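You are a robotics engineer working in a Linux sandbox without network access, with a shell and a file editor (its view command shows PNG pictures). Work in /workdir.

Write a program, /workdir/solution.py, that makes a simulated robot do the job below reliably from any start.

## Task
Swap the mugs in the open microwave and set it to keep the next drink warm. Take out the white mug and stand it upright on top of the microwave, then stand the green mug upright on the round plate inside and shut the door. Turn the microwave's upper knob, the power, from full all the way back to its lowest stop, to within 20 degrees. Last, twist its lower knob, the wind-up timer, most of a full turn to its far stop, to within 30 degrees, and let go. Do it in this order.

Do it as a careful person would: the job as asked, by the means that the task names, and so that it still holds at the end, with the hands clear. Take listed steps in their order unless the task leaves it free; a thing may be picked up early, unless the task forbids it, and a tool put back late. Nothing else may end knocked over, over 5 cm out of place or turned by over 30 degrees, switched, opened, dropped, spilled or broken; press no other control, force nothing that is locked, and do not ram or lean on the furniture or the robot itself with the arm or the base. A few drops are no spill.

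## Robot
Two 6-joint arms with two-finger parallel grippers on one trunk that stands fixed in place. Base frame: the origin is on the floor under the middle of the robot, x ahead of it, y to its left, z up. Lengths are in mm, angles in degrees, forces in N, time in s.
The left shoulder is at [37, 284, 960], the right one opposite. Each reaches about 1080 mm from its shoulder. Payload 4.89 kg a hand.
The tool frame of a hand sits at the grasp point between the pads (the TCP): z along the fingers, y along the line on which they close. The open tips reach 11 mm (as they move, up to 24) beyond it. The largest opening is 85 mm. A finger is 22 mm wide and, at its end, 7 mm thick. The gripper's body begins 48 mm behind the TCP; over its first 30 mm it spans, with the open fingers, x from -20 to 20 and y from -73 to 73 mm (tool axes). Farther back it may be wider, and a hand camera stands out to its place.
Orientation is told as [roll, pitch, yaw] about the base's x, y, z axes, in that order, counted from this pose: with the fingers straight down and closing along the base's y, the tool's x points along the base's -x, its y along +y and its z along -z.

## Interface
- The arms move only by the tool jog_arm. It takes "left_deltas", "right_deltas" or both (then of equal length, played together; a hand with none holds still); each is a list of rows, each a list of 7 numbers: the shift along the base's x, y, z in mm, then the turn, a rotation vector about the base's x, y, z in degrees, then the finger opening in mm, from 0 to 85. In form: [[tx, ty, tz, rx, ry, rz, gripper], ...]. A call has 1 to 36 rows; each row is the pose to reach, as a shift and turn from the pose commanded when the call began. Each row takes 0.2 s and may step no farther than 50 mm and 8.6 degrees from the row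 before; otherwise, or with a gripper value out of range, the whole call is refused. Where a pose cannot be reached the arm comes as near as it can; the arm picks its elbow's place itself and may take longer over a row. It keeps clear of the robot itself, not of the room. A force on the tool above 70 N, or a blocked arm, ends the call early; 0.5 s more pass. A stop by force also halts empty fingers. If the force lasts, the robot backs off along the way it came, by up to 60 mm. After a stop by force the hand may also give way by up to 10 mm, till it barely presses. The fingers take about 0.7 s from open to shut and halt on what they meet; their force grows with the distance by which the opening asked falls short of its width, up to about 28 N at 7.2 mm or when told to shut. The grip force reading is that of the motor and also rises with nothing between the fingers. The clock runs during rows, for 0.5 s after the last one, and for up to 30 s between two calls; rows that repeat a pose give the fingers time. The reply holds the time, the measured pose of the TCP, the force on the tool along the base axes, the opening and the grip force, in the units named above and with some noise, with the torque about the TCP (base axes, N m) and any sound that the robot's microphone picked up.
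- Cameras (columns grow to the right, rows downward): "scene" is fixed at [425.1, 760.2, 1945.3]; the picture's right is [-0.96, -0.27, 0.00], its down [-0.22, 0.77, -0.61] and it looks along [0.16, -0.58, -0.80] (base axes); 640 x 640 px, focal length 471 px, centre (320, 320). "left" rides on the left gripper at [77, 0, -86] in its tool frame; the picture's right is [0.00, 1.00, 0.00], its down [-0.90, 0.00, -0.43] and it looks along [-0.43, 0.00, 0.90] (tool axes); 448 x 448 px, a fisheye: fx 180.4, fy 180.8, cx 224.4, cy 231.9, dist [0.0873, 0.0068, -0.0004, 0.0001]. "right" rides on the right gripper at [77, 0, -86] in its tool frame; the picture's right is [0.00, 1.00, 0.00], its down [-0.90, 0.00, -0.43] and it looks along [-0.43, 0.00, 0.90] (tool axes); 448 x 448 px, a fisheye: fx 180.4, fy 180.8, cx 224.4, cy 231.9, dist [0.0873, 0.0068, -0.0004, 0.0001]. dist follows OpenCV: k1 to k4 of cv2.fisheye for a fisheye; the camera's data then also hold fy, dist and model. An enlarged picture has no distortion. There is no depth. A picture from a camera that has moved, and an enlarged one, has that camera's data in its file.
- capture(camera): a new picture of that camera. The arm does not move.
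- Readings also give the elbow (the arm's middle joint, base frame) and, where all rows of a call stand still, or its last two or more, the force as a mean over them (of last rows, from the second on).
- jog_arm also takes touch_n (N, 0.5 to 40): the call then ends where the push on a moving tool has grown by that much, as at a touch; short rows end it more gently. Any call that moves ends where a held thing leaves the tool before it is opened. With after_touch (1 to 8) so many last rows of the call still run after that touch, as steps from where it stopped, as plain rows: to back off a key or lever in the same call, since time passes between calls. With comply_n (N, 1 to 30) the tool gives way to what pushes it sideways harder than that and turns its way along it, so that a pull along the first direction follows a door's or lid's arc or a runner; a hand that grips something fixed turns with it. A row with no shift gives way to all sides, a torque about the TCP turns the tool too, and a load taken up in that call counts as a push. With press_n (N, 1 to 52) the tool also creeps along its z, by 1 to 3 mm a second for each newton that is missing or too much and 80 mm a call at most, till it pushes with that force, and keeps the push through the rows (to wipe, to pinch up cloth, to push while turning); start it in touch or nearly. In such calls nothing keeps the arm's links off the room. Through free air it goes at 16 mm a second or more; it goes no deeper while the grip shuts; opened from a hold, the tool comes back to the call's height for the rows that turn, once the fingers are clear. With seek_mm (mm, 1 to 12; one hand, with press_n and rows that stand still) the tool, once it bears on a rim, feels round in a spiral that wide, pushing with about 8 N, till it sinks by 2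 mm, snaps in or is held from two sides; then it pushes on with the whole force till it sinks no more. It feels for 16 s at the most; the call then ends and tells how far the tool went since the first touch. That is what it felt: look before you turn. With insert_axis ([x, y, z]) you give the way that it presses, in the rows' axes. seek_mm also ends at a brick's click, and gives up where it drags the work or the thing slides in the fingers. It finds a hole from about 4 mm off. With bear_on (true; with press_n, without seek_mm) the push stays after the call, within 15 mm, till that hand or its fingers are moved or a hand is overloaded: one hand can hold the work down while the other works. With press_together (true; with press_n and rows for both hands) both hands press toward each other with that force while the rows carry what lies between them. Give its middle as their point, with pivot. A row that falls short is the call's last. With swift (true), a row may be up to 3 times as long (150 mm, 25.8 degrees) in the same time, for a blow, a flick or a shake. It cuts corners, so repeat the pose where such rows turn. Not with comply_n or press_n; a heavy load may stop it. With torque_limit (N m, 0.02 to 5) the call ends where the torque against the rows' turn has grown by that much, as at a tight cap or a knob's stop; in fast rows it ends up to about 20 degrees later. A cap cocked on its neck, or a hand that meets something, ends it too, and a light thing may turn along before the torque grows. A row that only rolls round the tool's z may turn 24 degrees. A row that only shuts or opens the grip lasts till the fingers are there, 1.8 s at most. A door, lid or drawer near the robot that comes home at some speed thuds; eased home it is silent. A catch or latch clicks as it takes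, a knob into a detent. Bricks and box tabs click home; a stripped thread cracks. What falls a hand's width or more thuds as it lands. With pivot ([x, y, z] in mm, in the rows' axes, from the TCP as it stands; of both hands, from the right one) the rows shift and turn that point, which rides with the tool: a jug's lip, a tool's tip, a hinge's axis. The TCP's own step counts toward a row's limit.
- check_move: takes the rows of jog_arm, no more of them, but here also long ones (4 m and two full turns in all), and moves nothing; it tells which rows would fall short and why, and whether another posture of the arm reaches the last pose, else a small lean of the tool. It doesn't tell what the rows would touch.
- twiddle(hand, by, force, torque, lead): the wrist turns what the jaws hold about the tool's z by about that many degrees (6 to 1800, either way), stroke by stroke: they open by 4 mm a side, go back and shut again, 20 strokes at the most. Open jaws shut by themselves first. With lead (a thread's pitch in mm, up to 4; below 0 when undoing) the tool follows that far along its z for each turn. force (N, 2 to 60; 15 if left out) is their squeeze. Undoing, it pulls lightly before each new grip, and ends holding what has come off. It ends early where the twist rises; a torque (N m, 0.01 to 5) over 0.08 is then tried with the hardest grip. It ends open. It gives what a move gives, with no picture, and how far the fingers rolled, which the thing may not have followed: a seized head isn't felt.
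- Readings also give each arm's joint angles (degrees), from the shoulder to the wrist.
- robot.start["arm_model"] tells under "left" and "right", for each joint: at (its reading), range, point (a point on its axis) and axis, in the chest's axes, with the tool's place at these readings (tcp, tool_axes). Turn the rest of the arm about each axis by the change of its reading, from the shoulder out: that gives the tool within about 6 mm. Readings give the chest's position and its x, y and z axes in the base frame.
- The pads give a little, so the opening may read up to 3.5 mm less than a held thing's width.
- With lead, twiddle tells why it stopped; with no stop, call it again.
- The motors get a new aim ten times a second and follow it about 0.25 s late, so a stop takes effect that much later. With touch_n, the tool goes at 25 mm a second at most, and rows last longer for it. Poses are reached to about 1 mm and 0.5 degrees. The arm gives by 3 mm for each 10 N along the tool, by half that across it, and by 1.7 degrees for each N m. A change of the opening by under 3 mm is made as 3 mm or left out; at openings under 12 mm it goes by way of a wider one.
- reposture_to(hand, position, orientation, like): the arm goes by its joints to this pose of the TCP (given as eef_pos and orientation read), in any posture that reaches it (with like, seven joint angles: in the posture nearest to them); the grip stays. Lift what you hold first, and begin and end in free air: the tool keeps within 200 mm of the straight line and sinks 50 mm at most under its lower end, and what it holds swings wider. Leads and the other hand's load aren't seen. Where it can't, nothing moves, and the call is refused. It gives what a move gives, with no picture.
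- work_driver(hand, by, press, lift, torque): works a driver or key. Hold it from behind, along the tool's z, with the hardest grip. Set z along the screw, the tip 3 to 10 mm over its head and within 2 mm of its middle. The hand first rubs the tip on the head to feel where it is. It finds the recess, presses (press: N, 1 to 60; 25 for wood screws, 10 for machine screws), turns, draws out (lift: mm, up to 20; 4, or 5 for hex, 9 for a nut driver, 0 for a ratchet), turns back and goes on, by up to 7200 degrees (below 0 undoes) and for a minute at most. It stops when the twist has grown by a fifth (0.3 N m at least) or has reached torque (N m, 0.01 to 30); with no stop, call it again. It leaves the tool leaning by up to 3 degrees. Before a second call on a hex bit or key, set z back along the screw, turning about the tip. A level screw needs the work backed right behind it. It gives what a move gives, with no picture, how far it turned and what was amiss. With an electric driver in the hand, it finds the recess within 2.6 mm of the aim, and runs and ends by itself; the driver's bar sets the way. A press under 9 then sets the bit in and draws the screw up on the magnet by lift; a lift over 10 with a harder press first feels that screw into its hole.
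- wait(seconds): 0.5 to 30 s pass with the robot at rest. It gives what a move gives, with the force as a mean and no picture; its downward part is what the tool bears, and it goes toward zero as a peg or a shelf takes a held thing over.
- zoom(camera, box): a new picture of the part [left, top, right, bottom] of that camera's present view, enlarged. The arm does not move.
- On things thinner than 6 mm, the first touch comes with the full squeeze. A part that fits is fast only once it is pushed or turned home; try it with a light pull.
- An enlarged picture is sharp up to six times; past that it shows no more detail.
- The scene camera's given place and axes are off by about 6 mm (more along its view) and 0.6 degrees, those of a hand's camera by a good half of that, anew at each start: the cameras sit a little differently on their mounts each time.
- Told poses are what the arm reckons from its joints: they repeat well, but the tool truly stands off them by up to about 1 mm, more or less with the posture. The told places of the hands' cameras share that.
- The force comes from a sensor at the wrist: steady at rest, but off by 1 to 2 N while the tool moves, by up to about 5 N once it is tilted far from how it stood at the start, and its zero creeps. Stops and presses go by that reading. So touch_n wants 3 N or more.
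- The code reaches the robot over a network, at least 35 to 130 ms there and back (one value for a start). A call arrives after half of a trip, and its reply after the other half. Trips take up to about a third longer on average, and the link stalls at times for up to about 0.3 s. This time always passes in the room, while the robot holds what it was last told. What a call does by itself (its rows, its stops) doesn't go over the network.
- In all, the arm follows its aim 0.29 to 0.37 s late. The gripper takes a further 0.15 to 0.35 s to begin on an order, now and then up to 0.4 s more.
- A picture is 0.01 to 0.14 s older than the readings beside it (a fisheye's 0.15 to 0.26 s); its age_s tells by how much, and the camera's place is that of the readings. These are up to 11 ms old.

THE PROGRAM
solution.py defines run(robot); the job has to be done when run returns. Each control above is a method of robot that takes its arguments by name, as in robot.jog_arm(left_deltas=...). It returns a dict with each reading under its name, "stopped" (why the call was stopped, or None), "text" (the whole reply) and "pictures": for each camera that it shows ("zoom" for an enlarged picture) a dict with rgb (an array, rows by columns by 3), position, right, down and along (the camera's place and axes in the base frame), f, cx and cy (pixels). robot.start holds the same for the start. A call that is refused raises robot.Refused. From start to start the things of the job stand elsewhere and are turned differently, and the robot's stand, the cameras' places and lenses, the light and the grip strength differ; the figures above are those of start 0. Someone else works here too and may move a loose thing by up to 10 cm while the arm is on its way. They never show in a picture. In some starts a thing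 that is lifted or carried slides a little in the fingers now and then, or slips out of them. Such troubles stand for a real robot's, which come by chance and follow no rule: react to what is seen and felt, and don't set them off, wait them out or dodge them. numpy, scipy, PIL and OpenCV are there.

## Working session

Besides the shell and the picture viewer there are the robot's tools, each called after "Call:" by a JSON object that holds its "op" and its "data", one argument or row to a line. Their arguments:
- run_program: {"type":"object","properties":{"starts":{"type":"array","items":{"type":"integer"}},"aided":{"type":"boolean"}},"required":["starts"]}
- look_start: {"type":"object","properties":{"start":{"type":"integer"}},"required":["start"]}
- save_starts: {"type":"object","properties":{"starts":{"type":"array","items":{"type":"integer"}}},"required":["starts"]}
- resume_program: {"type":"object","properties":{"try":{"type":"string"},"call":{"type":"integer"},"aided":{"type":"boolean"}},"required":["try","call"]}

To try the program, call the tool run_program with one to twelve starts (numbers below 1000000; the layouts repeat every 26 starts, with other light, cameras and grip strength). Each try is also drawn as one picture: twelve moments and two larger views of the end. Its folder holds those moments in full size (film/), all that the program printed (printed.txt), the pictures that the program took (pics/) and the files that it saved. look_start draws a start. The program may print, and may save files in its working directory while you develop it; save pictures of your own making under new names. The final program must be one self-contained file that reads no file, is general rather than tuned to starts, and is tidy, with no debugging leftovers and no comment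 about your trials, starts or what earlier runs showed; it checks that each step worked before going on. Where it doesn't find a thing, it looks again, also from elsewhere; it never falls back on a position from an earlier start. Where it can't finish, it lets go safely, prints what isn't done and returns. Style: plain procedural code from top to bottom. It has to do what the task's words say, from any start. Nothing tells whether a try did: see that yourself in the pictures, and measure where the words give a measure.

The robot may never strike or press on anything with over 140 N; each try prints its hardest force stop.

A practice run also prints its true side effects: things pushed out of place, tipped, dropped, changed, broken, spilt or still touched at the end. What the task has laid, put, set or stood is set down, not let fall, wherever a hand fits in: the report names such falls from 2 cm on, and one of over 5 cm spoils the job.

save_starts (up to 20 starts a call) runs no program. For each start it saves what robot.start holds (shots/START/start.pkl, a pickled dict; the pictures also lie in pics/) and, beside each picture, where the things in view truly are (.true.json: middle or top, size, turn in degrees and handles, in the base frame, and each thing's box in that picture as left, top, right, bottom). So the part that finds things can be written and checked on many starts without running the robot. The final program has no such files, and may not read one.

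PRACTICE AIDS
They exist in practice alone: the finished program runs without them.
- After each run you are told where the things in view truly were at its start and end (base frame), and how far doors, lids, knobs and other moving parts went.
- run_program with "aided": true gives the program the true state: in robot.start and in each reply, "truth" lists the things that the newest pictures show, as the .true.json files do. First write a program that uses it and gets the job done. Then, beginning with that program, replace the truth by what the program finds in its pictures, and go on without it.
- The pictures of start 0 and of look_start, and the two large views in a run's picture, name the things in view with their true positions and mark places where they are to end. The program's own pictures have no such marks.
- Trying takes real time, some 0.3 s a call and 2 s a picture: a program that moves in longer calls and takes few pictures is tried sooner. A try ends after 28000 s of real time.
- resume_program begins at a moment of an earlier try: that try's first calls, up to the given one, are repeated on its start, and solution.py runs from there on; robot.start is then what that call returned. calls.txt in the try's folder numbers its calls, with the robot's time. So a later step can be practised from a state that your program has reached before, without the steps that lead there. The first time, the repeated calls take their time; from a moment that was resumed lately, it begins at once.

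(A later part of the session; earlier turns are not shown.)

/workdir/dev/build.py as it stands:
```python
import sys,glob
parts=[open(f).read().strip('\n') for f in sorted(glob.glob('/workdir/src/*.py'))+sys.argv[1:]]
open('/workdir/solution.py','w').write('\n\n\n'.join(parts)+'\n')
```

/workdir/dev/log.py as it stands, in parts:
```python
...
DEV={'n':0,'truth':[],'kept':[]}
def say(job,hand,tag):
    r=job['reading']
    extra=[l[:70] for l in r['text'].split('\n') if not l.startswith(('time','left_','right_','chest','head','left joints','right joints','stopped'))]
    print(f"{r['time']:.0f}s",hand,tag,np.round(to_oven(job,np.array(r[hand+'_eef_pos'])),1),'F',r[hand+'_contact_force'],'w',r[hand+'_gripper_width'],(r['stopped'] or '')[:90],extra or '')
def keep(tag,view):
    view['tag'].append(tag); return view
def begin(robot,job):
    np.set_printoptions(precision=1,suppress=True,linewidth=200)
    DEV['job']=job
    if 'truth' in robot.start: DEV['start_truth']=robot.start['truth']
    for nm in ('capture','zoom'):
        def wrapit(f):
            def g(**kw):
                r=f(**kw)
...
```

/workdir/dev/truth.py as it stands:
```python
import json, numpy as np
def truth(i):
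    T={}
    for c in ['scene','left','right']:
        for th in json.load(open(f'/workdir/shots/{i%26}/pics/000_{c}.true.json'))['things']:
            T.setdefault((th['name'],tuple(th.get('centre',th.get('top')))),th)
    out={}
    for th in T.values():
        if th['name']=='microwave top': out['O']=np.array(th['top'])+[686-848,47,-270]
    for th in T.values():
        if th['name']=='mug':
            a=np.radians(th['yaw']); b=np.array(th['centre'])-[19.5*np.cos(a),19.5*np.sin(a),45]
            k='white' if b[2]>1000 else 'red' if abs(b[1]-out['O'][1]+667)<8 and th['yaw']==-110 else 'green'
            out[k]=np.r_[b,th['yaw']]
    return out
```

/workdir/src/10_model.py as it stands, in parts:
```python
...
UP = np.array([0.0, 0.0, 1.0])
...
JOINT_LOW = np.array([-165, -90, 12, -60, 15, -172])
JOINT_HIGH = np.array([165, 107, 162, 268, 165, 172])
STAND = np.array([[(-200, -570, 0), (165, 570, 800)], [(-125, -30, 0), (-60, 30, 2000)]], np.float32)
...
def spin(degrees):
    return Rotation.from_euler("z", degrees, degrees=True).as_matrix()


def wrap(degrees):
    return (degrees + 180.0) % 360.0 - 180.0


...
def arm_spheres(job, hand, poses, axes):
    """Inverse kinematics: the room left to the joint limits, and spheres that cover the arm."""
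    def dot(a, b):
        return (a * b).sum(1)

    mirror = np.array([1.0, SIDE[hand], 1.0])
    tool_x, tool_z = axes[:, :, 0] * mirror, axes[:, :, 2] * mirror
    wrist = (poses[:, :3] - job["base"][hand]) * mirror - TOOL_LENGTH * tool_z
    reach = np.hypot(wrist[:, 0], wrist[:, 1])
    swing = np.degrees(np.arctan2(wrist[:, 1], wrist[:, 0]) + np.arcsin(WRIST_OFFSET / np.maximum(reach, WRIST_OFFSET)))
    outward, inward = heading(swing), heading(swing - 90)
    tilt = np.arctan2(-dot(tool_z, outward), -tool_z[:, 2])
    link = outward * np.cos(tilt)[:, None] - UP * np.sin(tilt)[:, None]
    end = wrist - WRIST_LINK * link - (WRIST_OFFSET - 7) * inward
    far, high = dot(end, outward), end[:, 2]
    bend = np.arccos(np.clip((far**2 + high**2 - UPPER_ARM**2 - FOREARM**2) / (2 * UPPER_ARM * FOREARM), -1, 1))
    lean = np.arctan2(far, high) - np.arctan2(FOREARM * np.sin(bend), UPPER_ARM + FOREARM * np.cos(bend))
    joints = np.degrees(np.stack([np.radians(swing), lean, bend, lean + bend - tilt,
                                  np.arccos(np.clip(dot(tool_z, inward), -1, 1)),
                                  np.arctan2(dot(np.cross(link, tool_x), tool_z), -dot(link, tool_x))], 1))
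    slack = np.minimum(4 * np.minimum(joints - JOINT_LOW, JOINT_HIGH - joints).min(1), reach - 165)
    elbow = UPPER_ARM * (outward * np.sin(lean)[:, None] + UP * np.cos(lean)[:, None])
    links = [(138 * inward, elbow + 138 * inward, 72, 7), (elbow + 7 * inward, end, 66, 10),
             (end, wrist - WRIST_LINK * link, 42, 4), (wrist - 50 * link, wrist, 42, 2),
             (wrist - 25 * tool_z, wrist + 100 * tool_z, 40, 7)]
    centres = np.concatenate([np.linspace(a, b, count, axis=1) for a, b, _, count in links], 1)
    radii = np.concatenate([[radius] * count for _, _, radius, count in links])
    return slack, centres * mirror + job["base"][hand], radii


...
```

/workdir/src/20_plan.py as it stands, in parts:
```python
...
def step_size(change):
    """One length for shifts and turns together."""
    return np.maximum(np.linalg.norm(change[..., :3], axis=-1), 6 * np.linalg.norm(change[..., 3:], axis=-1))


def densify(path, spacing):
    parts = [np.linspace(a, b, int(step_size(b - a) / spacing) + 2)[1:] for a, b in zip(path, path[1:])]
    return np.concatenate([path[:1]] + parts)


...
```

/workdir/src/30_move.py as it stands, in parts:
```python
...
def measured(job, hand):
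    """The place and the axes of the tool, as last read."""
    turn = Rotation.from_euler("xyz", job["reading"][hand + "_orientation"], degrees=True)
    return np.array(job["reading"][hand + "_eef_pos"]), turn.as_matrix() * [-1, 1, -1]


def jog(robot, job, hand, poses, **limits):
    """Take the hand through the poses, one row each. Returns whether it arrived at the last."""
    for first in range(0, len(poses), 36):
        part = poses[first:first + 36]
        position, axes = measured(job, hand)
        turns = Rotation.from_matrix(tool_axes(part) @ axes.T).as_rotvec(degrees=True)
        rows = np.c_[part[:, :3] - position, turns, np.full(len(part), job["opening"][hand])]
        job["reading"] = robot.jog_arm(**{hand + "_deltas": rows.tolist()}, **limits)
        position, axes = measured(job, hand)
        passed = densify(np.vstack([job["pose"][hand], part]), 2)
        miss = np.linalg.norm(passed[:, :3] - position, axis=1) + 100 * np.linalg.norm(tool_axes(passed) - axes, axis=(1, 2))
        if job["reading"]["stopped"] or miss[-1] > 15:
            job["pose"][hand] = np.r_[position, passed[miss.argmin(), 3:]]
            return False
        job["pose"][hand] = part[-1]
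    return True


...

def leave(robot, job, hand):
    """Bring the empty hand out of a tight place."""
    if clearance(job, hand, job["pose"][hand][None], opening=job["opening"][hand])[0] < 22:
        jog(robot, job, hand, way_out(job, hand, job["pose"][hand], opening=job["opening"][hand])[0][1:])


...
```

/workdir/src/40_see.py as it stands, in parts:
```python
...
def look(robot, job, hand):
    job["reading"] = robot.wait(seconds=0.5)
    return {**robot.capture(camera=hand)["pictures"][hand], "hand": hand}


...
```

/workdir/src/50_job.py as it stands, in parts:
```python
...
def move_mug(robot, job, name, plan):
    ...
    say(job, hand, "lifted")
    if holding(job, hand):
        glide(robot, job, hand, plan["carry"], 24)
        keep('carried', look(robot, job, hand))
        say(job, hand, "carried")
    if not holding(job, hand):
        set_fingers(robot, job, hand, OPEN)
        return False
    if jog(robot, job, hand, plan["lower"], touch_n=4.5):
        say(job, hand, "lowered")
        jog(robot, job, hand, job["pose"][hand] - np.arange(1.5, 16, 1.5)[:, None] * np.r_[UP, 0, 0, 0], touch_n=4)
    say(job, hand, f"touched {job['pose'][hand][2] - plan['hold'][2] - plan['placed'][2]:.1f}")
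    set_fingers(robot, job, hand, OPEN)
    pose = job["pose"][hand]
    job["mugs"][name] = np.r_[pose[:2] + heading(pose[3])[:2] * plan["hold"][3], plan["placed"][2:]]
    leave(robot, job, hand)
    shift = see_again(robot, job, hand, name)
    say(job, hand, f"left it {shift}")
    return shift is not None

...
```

Call:
{"op": "run_program", "data": {
  "starts": [0],
  "aided": true
}}

```text
start 0: the program ran to its end; ended at 18 s after 182 calls; force stops 0; side effects: none; picture: runs/015_start0/film.png
truly, at the start (base frame, mm): mug middle [821.0, 254.0, 1077.0], turned 36.0 degrees; microwave top top [848.0, 200.0, 1250.0], turned -90.0 degrees; mug middle [843.0, -288.0, 1025.0], turned 45.0 degrees; microwave door middle [482.0, 444.0, 1121.0], turned to 100.0 degrees (shut 0.0, open 100.0); microwave power dial middle [640.0, 26.0, 1174.0], turned to 180.0 degrees (shut 0.0, open 180.0); microwave timer dial middle [640.0, 26.0, 1077.0], turned to 0.0 degrees (shut 0.0, open 300.0)
truly, at the end (base frame, mm): mug middle [821.0, 254.0, 1077.0], turned 36.0 degrees; microwave top top [848.0, 200.0, 1250.0], turned -90.0 degrees; mug middle [843.0, -288.0, 1025.0], turned 45.0 degrees; microwave door middle [482.0, 444.0, 1121.0], turned to 100.0 degrees (shut 0.0, open 100.0); microwave power dial middle [640.0, 26.0, 1174.0], turned to 180.0 degrees (shut 0.0, open 180.0); microwave timer dial middle [640.0, 26.0, 1077.0], turned to 0.0 degrees (shut 0.0, open 300.0)
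truly, parts that move: microwave door turns from 0 (shut) to 100 (open) degrees: 100 at the start, 100 to 100 on the way, 100 at the end; microwave power dial turns from 0 (shut) to 180 (open) degrees: 180 at the start, 180 to 180 on the way, 180 at the end; microwave timer dial turns from 0 (shut) to 300 (open) degrees: 0 at the start, 0 to 0 on the way, 0 at the end
17: joint 3 at its end (1 is at the shoulder); short by 15.0 mm a
right 135 -150 [] 
right 135 -150 [54, -62] (row 3: joint 6 at its end (1 is at the shoulder); short by 2.0 mm and
right 135 -100 [] 
right 135 -100 [11, -62] (row 10: the arm would meet the robot's body; short by 17.0 mm and 5.0
right 135 -50 [] 
right 135 -50 [-1, -62] (row 12: the arm would meet the robot's body; short by 11.0 mm and 3.0
right 135 0 [256, 256] (row 33: the arm can't take that pose from this posture; short by 17.0
right 135 0 [-19, -62] (row 15: the arm would meet the robot's body; short by 24.0 mm and 7.0
right 135 50 [232, 268] (row 29: the arm can't take that pose from this posture; short by 19.0
right 135 50 [11, -62] (row 10: the arm would meet the robot's body; short by 17.0 mm and 5.0
right 135 100 [208, 268] (row 25: the arm can't take that pose from this posture; short by 18.0
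right 135 100 [5, -62] (row 11: the arm would meet the robot's body; short by 5.0 mm and 2.0 
right 135 150 [172, 172] (row 19: joint 3 at its end (1 is at the shoulder); short by 17.0 mm a
right 135 150 [-7, -62] (row 13: the arm would meet the robot's body; short by 8.0 mm and 2.0 
right 155 -150 [70, 268] (row 2: the arm would meet the robot's body; short by 18.0 mm and 16.0
right 155 -150 [60, -62] (row 2: the arm would meet the robot's body; short by 16.0 mm and 14.0
right 155 -100 [70, 268] (row 2: the arm would meet the robot's body; short by 5.0 mm and 3.0 d
right 155 -100 [60, -62] (row 2: the arm would meet the robot's body; short by 4.0 mm and 3.0 d
right 155 -50 [268, 268] (row 35: the arm would meet the robot's body; short by 9.0 mm and 4.0 
right 155 -50 [5, -62] (row 11: the arm would meet the robot's body; short by 12.0 mm and 5.0
right 155 0 [238, 268] (row 30: the arm would meet the robot's body; short by 17.0 mm and 7.0
right 155 0 [-19, -62] (row 15: the arm would meet the robot's body; short by 6.0 mm and 2.0 
right 155 50 [70, 268] (row 2: the arm would meet the robot's body; short by 18.0 mm and 6.0 
right 155 50 [60, -62] (row 2: the arm would meet the robot's body; short by 14.0 mm and 5.0 
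right 155 100 [130, 268] (row 12: the arm would meet the robot's body; short by 7.0 mm and 3.0 
right 155 100 [30, -62] (row 7: the arm would meet the robot's body; short by 14.0 mm and 6.0 
right 155 150 [148, 268] (row 15: joint 3 at its end (1 is at the shoulder); short by 11.0 mm a
right 155 150 [-13, -62] (row 14: the arm would meet the robot's body; short by 18.0 mm and 7.0
```

```bash
cd /workdir && grep '^left' runs/015_start0/printed.txt | cut -c1-75 | grep -v '\[\] $'
```

```text
left 12 -150 [88, 88] (row 5: joint 3 at its end (1 is at the shoulder); sh
left 12 -100 [142, 154] (row 14: joint 3 at its end (1 is at the shoulder);
left 12 -50 [196, 196] (row 23: joint 3 at its end (1 is at the shoulder); 
left 12 0 [238, 238] (row 30: joint 3 at its end (1 is at the shoulder); sh
left 12 100 [-44, -62] (row 19: joint 3 at its end (1 is at the shoulder); 
left 12 150 [11, 11] (row 10: joint 3 at its end (1 is at the shoulder); sh
left 30 -150 [100, 100] (row 7: joint 3 at its end (1 is at the shoulder); 
left 30 -100 [166, 268] (row 18: joint 3 at its end (1 is at the shoulder);
left 30 -50 [208, 208] (row 25: joint 3 at its end (1 is at the shoulder); 
left 30 0 [238, 238] (row 30: joint 3 at its end (1 is at the shoulder); sh
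left 30 50 [268, 268] (row 35: joint 3 at its end (1 is at the shoulder); s
left 30 100 [-62, -62] (row 22: joint 3 at its end (1 is at the shoulder); 
left 30 150 [-7, -62] (row 13: joint 3 at its end (1 is at the shoulder); s
left 60 -150 [130, 130] (row 12: joint 3 at its end (1 is at the shoulder);
left 60 -100 [202, 202] (row 24: joint 3 at its end (1 is at the shoulder);
left 60 -50 [226, 226] (row 28: joint 3 at its end (1 is at the shoulder); 
left 60 0 [238, 238] (row 30: joint 3 at its end (1 is at the shoulder); sh
left 60 50 [256, 256] (row 33: the arm can't take that pose from this postu
left 60 150 [-50, -50] (row 20: joint 3 at its end (1 is at the shoulder); 
left 90 -150 [244, 244] (row 31: joint 6 at its end (1 is at the shoulder);
left 90 -100 [244, 244] (row 31: joint 3 at its end (1 is at the shoulder);
left 90 -50 [244, 244] (row 31: the arm would meet the robot's body; short 
left 90 0 [244, 244] (row 31: joint 3 at its end (1 is at the shoulder); sh
left 90 50 [244, 244] (row 31: the arm can't take that pose from this postu
left 90 100 [244, 244] (row 31: joint 6 at its end (1 is at the shoulder); 
left 90 150 [244, 244] (row 31: joint 6 at its end (1 is at the shoulder); 
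left 110 -150 [-7, -62] (row 13: the arm would meet the robot's body; short
left 110 -100 [268, 268] (row 35: joint 3 at its end (1 is at the shoulder)
left 110 -100 [-7, -62] (row 13: the arm would meet the robot's body; short
left 110 -50 [256, 256] (row 33: the arm would meet the robot's body; short
left 110 -50 [-25, -62] (row 16: the arm would meet the robot's body; short
left 110 0 [244, 244] (row 31: the arm can't take that pose from this postu
left 110 0 [-13, -62] (row 14: the arm would meet the robot's body; short b
left 110 50 [238, 238] (row 30: the arm can't take that pose from this post
left 110 50 [-1, -62] (row 12: the arm would meet the robot's body; short b
left 110 100 [220, 220] (row 27: joint 6 at its end (1 is at the shoulder);
left 110 100 [-13, -62] (row 14: the arm would meet the robot's body; short
left 110 150 [190, 190] (row 22: joint 3 at its end (1 is at the shoulder);
left 110 150 [-19, -62] (row 15: the arm would meet the robot's body; short
left 125 -150 [-1, -62] (row 12: joint 6 at its end (1 is at the shoulder);
left 125 -100 [-1, -62] (row 12: the arm would meet the robot's body; short
left 125 -50 [262, 262] (row 34: the arm would meet the robot's body; short
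left 125 -50 [-7, -62] (row 13: the arm would meet the robot's body; short 
left 125 0 [244, 244] (row 31: the arm can't take that pose from this postu
left 125 0 [-13, -62] (row 14: the arm would meet the robot's body; short b
left 125 50 [232, 268] (row 29: the arm can't take that pose from this post
left 125 50 [-1, -62] (row 12: the arm would meet the robot's body; short b
left 125 100 [208, 208] (row 25: joint 3 at its end (1 is at the shoulder);
left 125 100 [-1, -62] (row 12: the arm would meet the robot's body; short 
left 125 150 [160, 160] (row 17: joint 3 at its end (1 is at the shoulder);
left 125 150 [-7, -62] (row 13: the arm would meet the robot's body; short 
left 135 -150 [11, -62] (row 10: joint 6 at its end (1 is at the shoulder);
left 135 -100 [11, -62] (row 10: the arm would meet the robot's body; short
left 135 -50 [268, 268] (row 35: the arm can't take that pose from this pos
left 135 -50 [-1, -62] (row 12: the arm would meet the robot's body; short 
left 135 0 [244, 244] (row 31: the arm can't take that pose from this postu
left 135 0 [-19, -62] (row 15: the arm would meet the robot's body; short b
left 135 50 [226, 268] (row 28: the arm can't take that pose from this post
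left 135 50 [11, -62] (row 10: the arm would meet the robot's body; short b
left 135 100 [196, 196] (row 23: joint 3 at its end (1 is at the shoulder);
left 135 100 [5, -62] (row 11: the arm would meet the robot's body; short b
left 135 150 [142, 142] (row 14: joint 3 at its end (1 is at the shoulder);
left 135 150 [-7, -62] (row 13: the arm would meet the robot's body; short 
left 145 -150 [250, 268] (row 32: the arm would meet the robot's body; shor
left 145 -150 [17, -62] (row 9: the arm would meet the robot's body; short 
left 145 -100 [23, -62] (row 8: the arm would meet the robot's body; short 
left 145 -50 [-1, -62] (row 12: the arm would meet the robot's body; short 
left 145 0 [250, 250] (row 32: the arm can't take that pose from this postu
left 145 0 [-19, -62] (row 15: the arm would meet the robot's body; short b
left 145 50 [220, 268] (row 27: the arm can't take that pose from this post
left 145 50 [23, -62] (row 8: the arm would meet the robot's body; short by
left 145 100 [190, 190] (row 22: joint 3 at its end (1 is at the shoulder);
left 145 100 [17, -62] (row 9: the arm would meet the robot's body; short b
left 145 150 [130, 130] (row 12: joint 3 at its end (1 is at the shoulder);
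left 145 150 [-7, -62] (row 13: the arm would meet the robot's body; short 
left 155 -150 [70, 268] (row 2: the arm would meet the robot's body; short 
left 155 -150 [60, -62] (row 2: the arm would meet the robot's body; short 
left 155 -100 [70, 268] (row 2: the arm would meet the robot's body; short 
left 155 -100 [60, -38] (row 2: the arm would meet the robot's body; short 
left 155 -50 [268, 268] (row 35: the arm would meet the robot's body; short
left 155 -50 [5, -62] (row 11: the arm would meet the robot's body; short b
left 155 0 [238, 250] (row 30: the arm would meet the robot's body; short b
left 155 0 [-19, -62] (row 15: the arm would meet the robot's body; short b
left 155 50 [70, 268] (row 2: the arm would meet the robot's body; short by
left 155 50 [60, -62] (row 2: the arm would meet the robot's body; short by
left 155 100 [130, 268] (row 12: the arm would meet the robot's body; short
left 155 100 [30, -62] (row 7: the arm would meet the robot's body; short b
left 155 150 [124, 268] (row 11: joint 3 at its end (1 is at the shoulder);
left 155 150 [-13, -62] (row 14: the arm would meet the robot's body; short
left 166 -150 [70, 268] (row 2: the arm would meet the robot's body; short 
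left 166 -150 [60, -62] (row 2: the arm would meet the robot's body; short 
left 166 -100 [70, 268] (row 2: the arm would meet the robot's body; short 
left 166 -100 [60, -62] (row 2: the arm would meet the robot's body; short 
left 166 -50 [250, 268] (row 32: the arm would meet the robot's body; short
left 166 -50 [17, -62] (row 9: the arm would meet the robot's body; short b
left 166 0 [220, 268] (row 27: the arm would meet the robot's body; short b
left 166 0 [-19, -62] (row 15: the arm would meet the robot's body; short b
left 166 50 [70, 208] (row 2: the arm would meet the robot's body; short by
left 166 50 [60, -62] (row 2: the arm would meet the robot's body; short by
left 166 100 [70, 268] (row 2: the arm would meet the robot's body; short b
left 166 100 [60, -62] (row 2: the arm would meet the robot's body; short b
left 166 150 [112, 268] (row 9: joint 3 at its end (1 is at the shoulder); 
left 166 150 [-1, -62] (row 12: the arm would meet the robot's body; short 
```

```bash
cd /workdir && python - <<'EOF'
import re
p='src/10_model.py'; s=open(p).read()
s=s.replace("JOINT_HIGH = np.array([165, 107, 162, 268, 165, 172])","JOINT_HIGH = np.array([165, 107, 162, 225, 143, 172])")
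s=s.replace("""    slack = np.minimum(4 * np.minimum(joints - JOINT_LOW, JOINT_HIGH - joints).min(1), reach - 165)
""","""    folded = np.maximum(joints[:, 3] - 25, 95 - joints[:, 4])
    slack = np.minimum(4 * np.c_[joints - JOINT_LOW, JOINT_HIGH - joints, folded].min(1), reach - 165)
""")
open(p,'w').write(s)
EOF
export OMP_NUM_THREADS=1 OPENBLAS_NUM_THREADS=1
(python dev/plantest.py 0 1 2 3 4 5 6 7 8 9 10 11 12 > dev/o1.txt 2>&1 &
python dev/plantest.py 13 14 15 16 17 18 19 20 21 22 23 24 25 > dev/o2.txt 2>&1; wait); cat dev/o1.txt dev/o2.txt
```

```text
0 white [686. 247.] [119.  -4.] 36 OK l hold[16 25 62  1] h20 c7/11/8 n9/4 ->[ 90 -47 270]32 0.9s
0 green [686. 247.] [ 143. -549.] 45 OK r hold[60 70 70  1] h-15 c10/22/8 n8/2 ->[  20 -420    0]-5 | l hold[ 5 25 62  1] h-10 c8/15/8 n9/3 ->[118   0  52]10 1.6s
1 white [686. 447.] [174.  50.] 5 OK l hold[24 16 81  1] h-19 c11/10/8 n16/5 ->[ 90 -47 270]-19 1.0s
1 green [686. 447.] [ 205. -405.] -98 OK r hold[40 60 70  1] h-138 c11/22/8 n9/2 ->[  20 -460    0]-38 | l hold[10 25 62  1] h-48 c8/19/8 n9/4 ->[118   0  52]-38 2.2s
2 white [686. 247.] [190. -52.] 180 OK l hold[ 4 14 90 15] h176 c11/8/8 n15/1 ->[80  0 52]-170 | l hold[12 22 84  1] h178 c11/12/8 n9/4 ->[160 -47 270]-170 2.3s
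2 green [686. 247.] [ 222. -434.] -136 OK r hold[ 0 70 70  1] h-136 c10/22/8 n8/2 ->[  20 -420    0]-36 | l hold[ 5 25 62  1] h-41 c8/19/8 n9/3 ->[118   0  52]-21 1.6s
3 white [686. 247.] [120. -24.] -89 OK l hold[24 14 90  3] h-113 c11/8/8 n10/1 ->[80  0 52]-89 | l hold[12 19 49  1] h-101 c10/16/8 n8/4 ->[ 90 -47 270]-101 2.5s
3 green [686. 247.] [ 266. -474.] 135 OK r hold[80 40 62  1] h55 c5/21/8 n10/3 ->[  20 -420    0]15 | l hold[ 5 25 62  1] h10 c8/16/8 n9/3 ->[118   0  52]30 1.8s
4 white [536. 297.] [110.  20.] -172 OK l hold[20 22 84  1] h168 c11/4/8 n10/4 ->[160 -47 270]-168 0.8s
4 green [536. 297.] [  18. -399.] -95 OK l hold[ 0 25 45  1] h-95 c5/18/8 n9/4 ->[133   0  52]-80 1.8s
5 white [ 586. -253.] [160. -55.] -147 OK r hold[-28  14  90   3] h-119 c11/7/7 n17/1 ->[80  0 52]-137 | r hold[32 25 81  1] h-169 c10/5/8 n11/4 ->[160 -47 270]-133 2.3s
5 green [ 586. -253.] [ 215. -355.] -55 OK r hold[10 25 62  1] h-65 c8/17/8 n9/4 ->[118   0  52]-55 1.6s
6 white [686. 447.] [70.  6.] 18 OK l hold[12 31 62  1] h6 c5/14/8 n9/4 ->[160 -47 270]18 1.0s
6 green [686. 447.] [ 100. -489.] 14 OK l hold[10 25 68  1] h4 c11/17/6 n9/4 ->[118   0  52]14 1.5s
7 white [736. 497.] [131.  35.] -17 OK l hold[16 22 74  1] h-33 c11/7/8 n9/4 ->[160 -47 270]-21 0.9s
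7 green [736. 497.] [ 255. -537.] 167 OK l hold[ 0 22 84  1] h167 c10/15/3 n10/4 ->[118   0  52]172 1.1s
8 white [536. 297.] [ 95. -36.] -81 OK l hold[ 4 25 45  1] h-85 c5/15/8 n9/4 ->[ 90 -47 270]-85 2.4s
8 green [536. 297.] [ 356. -482.] -74 OK r hold[-40  40  62   1] h-34 c5/21/8 n10/2 ->[  20 -420    0]-24 | l hold[ 0 25 62  1] h-24 c7/15/8 n9/4 ->[118   0  52]-9 1.7s
9 white [686. 247.] [140. -34.] -43 OK l hold[ 8 22 74  1] h-51 c11/9/8 n10/4 ->[160 -47 270]-39 0.9s
9 green [686. 247.] [ 103. -386.] 114 OK r hold[80 40 62  1] h34 c5/21/8 n9/2 ->[  20 -420    0]-6 | l hold[ 5 25 62  1] h-11 c8/15/8 n9/3 ->[118   0  52]9 1.7s
10 white [486. 347.] [ 88. -10.] 34 OK l hold[12 31 62  1] h22 c5/9/8 n10/5 ->[160 -47 270]34 1.0s
10 green [486. 347.] [ 110. -442.] 37 OK l hold[10 22 62  1] h27 c2/10/8 n10/5 ->[118   0  52]42 1.7s
11 white [ 635. -103.] [190. -30.] 32 OK r hold[-16  14  90  15] h48 c3/3/3 n15/1 ->[80  0 52]32 | r hold[ 0 31 62  1] h32 c5/13/8 n9/4 ->[160 -47 270]32 1.5s
11 green [ 635. -103.] [ 338. -532.] -81 OK r hold[-40  25  68   1] h-41 c11/18/7 n9/4 ->[118   0  52]-51 1.2s
12 white [ 635. -103.] [180.  37.] -156 OK r hold[-4 16 87 15] h-152 c11/7/7 n14/1 ->[80  0 52]-156 | r hold[ 0 22 84  1] h-156 c10/12/8 n9/4 ->[160 -47 270]-156 1.9s
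12 green [ 635. -103.] [ 179. -346.] -5 OK r hold[35 25 68  1] h-40 c11/15/7 n9/4 ->[118   0  52]-50 1.3s
13 white [686. 247.] [171. -32.] 171 OK l hold[ 8 16 87 15] h163 c11/8/8 n12/1 ->[80  0 52]171 | l hold[12 22 84  1] h159 c11/12/8 n9/4 ->[160 -47 270]171 2.9s
13 green [686. 247.] [ 309. -484.] 75 OK r hold[50 50 62  1] h25 c9/22/8 n10/2 ->[  20 -420    0]-5 | l hold[ 5 25 62  1] h-10 c8/15/8 n9/3 ->[118   0  52]10 1.7s
14 white [686. 247.] [151.  99.] -93 OK l hold[40 14 90 15] h-133 c11/6/6 n15/1 ->[80  0 52]-103 | l hold[40 25 81  1] h-143 c7/3/8 n12/4 ->[160 -47 270]-107 1.6s
14 green [686. 247.] [ 190. -321.] -139 OK r hold[80 70 62  1] h141 c7/15/8 n10/2 ->[  20 -420    0]-119 | l hold[-20  25  45   1] h-99 c5/19/8 n9/4 ->[133   0  52]-84 2.1s
15 white [686. 247.] [190. -56.] 103 OK l hold[ 0 12 93  3] h103 c7/8/8 n18/1 ->[80  0 52]113 | l hold[16 25 45  1] h97 c5/16/8 n9/5 ->[ 90 -47 270]109 1.8s
15 green [686. 247.] [ 110. -389.] 5 OK r hold[-30  70  62   1] h35 c8/22/8 n11/2 ->[  20 -420    0]-5 | l hold[ 5 25 62  1] h-10 c8/15/8 n9/3 ->[118   0  52]10 1.7s
16 white [686. 247.] [195. -15.] -89 OK l hold[12 12 93  9] h-101 c5/8/8 n17/1 ->[80  0 52]-89 | l hold[12 19 49  1] h-101 c10/16/8 n8/4 ->[ 90 -47 270]-101 1.2s
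16 green [686. 247.] [ 339. -499.] 167 OK r hold[-30  50  70   1] h-163 c10/22/8 n9/2 ->[  20 -420    0]-63 | l hold[-10  25  62   1] h-53 c8/19/8 n9/4 ->[118   0  52]-33 1.7s
17 white [686. 247.] [134. -60.] 87 OK l hold[ 4 14 74 15] h83 c10/8/8 n10/1 ->[80  0 52]97 | l hold[36 28 62  1] h61 c7/10/8 n11/4 ->[160 -47 270]97 2.8s
17 green [686. 247.] [ 251. -450.] -18 OK r hold[-40  50  62   1] h22 c9/22/8 n10/3 ->[  20 -420    0]-18 | l hold[ 5 25 62  1] h-23 c8/14/8 n9/3 ->[118   0  52]-3 1.8s
18 white [536. 297.] [148.  23.] -138 OK l hold[20 19 84  1] h-158 c5/7/8 n14/5 ->[160 -47 270]-134 1.0s
18 green [536. 297.] [ 199. -519.] -152 OK r hold[-100   50   62    1] h-52 c9/22/8 n10/3 ->[  20 -420    0]-22 | l hold[ 0 25 62  1] h-22 c7/12/8 n9/3 ->[118   0  52]-7 1.8s
19 white [686. 247.] [74. 43.] -78 OK l hold[24 19 49  1] h-102 c9/16/8 n8/4 ->[ 90 -47 270]-102 0.8s
19 green [686. 247.] [ 199. -473.] -35 OK r hold[-60  70  62   1] h25 c8/22/8 n10/2 ->[  20 -420    0]-35 | l hold[ 5 25 62  1] h-40 c8/19/8 n9/3 ->[118   0  52]-20 1.7s
20 white [536. 297.] [145.  49.] -23 OK l hold[28 22 68  1] h-51 c9/10/8 n12/4 ->[ 90 -47 270]-39 0.9s
20 green [536. 297.] [ 113. -406.] -100 OK r hold[-50  70  62   1] h-50 c7/22/8 n10/2 ->[  20 -420    0]-30 | l hold[ 0 25 62  1] h-30 c7/15/8 n9/3 ->[118   0  52]-15 1.6s
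21 white [686. 247.] [128.  15.] 116 OK l hold[36 20 74 15] h80 c11/8/8 n11/1 ->[80  0 52]116 | l hold[20 25 45  1] h96 c5/18/8 n9/4 ->[ 90 -47 270]108 2.8s
21 green [686. 247.] [  35. -488.] 122 OK r hold[100  70  62   1] h22 c7/22/8 n9/2 ->[  20 -420    0]-8 | l hold[ 5 25 62  1] h-13 c8/14/8 n9/3 ->[118   0  52]7 2.0s
22 white [736. 397.] [150.  76.] -11 OK l hold[32 19 74  1] h-43 c9/9/8 n13/4 ->[ 90 -47 270]-43 0.9s
22 green [736. 397.] [ 202. -368.] -47 OK r hold[10 40 62  1] h-57 c5/21/8 n10/2 ->[  20 -460    0]-37 | l hold[15 25 62  1] h-52 c7/19/8 n9/3 ->[118   0  52]-37 1.5s
23 white [686. 247.] [ 95. -48.] -4 OK l hold[ 4 31 62  1] h-8 c5/6/8 n10/4 ->[160 -47 270]-8 0.9s
23 green [686. 247.] [  67. -408.] 179 OK l hold[10 22 81  1] h169 c7/17/5 n8/4 ->[118   0  52]-176 1.1s
24 white [686. 447.] [200.   2.] -88 OK l hold[16 10 93  3] h-104 c11/8/8 n21/1 ->[80  0 52]-88 | l hold[ 8 22 45  1] h-96 c11/18/8 n9/4 ->[ 90 -47 270]-96 1.7s
24 green [686. 447.] [ 157. -382.] 33 OK r hold[-10  70  62   1] h43 c7/22/8 n10/2 ->[  20 -460    0]3 | l hold[10 25 62  1] h-7 c8/14/8 n9/3 ->[118   0  52]3 2.1s
25 white [586. 347.] [138.  64.] -131 OK l hold[28 19 84  1] h-159 c5/6/8 n12/4 ->[160 -47 270]-135 0.8s
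25 green [586. 347.] [  27. -421.] -130 OK l hold[-35  25  45   1] h-95 c5/14/8 n9/4 ->[133   0  52]-85 1.1s
```

```bash
cd /workdir && python - <<'EOF'
p='src/30_move.py'; s=open(p).read()
s=s.replace('''    """Take the hand through the poses, one row each. Returns whether it arrived at the last."""
    for first''','''    """Take the hand through the poses, one row each. Returns whether it arrived at the last."""
    poses = densify(np.vstack([job["pose"][hand], poses]), 43)[1:]
    for first''')
s=s.replace('''def leave(robot, job, hand):''','''def set_down(robot, job, hand, path):
    """Lower the load along the path and on down. Returns whether something then bears it."""
    path = np.vstack([path, path[-1] - np.arange(1.5, 15, 1.5)[:, None] * np.eye(6)[2]])
    job["reading"] = robot.wait(seconds=0.6)
    carrying = job["reading"][hand + "_contact_force"][2]
    for _ in range(6):
        ahead = path[step_size(path - job["pose"][hand]).argmin() + 1:]
        if not len(ahead) or jog(robot, job, hand, ahead, touch_n=5):
            return False
        say(job, hand, "touch")
        jog(robot, job, hand, job["pose"][hand] - np.full((4, 1), 1.2) * np.eye(6)[2])
        say(job, hand, f"nudged {carrying}")
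        if job["reading"][hand + "_contact_force"][2] - carrying > 2.5:
            return True
    return False


def leave(robot, job, hand):''')
open(p,'w').write(s)
p='src/50_job.py'; s=open(p).read()
s=s.replace('''    if jog(robot, job, hand, plan["lower"], touch_n=4.5):
        say(job, hand, "lowered")
        jog(robot, job, hand, job["pose"][hand] - np.arange(1.5, 16, 1.5)[:, None] * np.r_[UP, 0, 0, 0], touch_n=4)
''','''    if not set_down(robot, job, hand, plan["lower"]):
        print("!! not supported")
    keep('down', look(robot, job, hand))
''')
open(p,'w').write(s)
p='dev/log.py'; s=open(p).read()
s=s.replace('''    view['tag'].append(tag); return view''','''    view['tag'].append(tag)
    if tag in ('hold','lifted','carried','down') and view['truth']:
        pos,ax=measured(DEV['job'],view['hand'])
        for t in view['truth']:
            if t['name']=='mug' and np.linalg.norm(t['centre']-pos)<150:
                a=np.radians(t['yaw']); b=np.array(t['centre'])-[19.5*np.cos(a),19.5*np.sin(a),45]; y=view['pose'][3]
                print('   ',tag,'mug rel',(b-pos)@spin(y),'handle',round(wrap(t['yaw']-y)),'tilt',t['tilt'])
    return view''')
s=s.replace("(r['stopped'] or '')[:90]","(r['stopped'] or '')[:60]")
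open(p,'w').write(s)
EOF
python dev/build.py dev/log.py dev/aided.py
```

```text
(no output)
```

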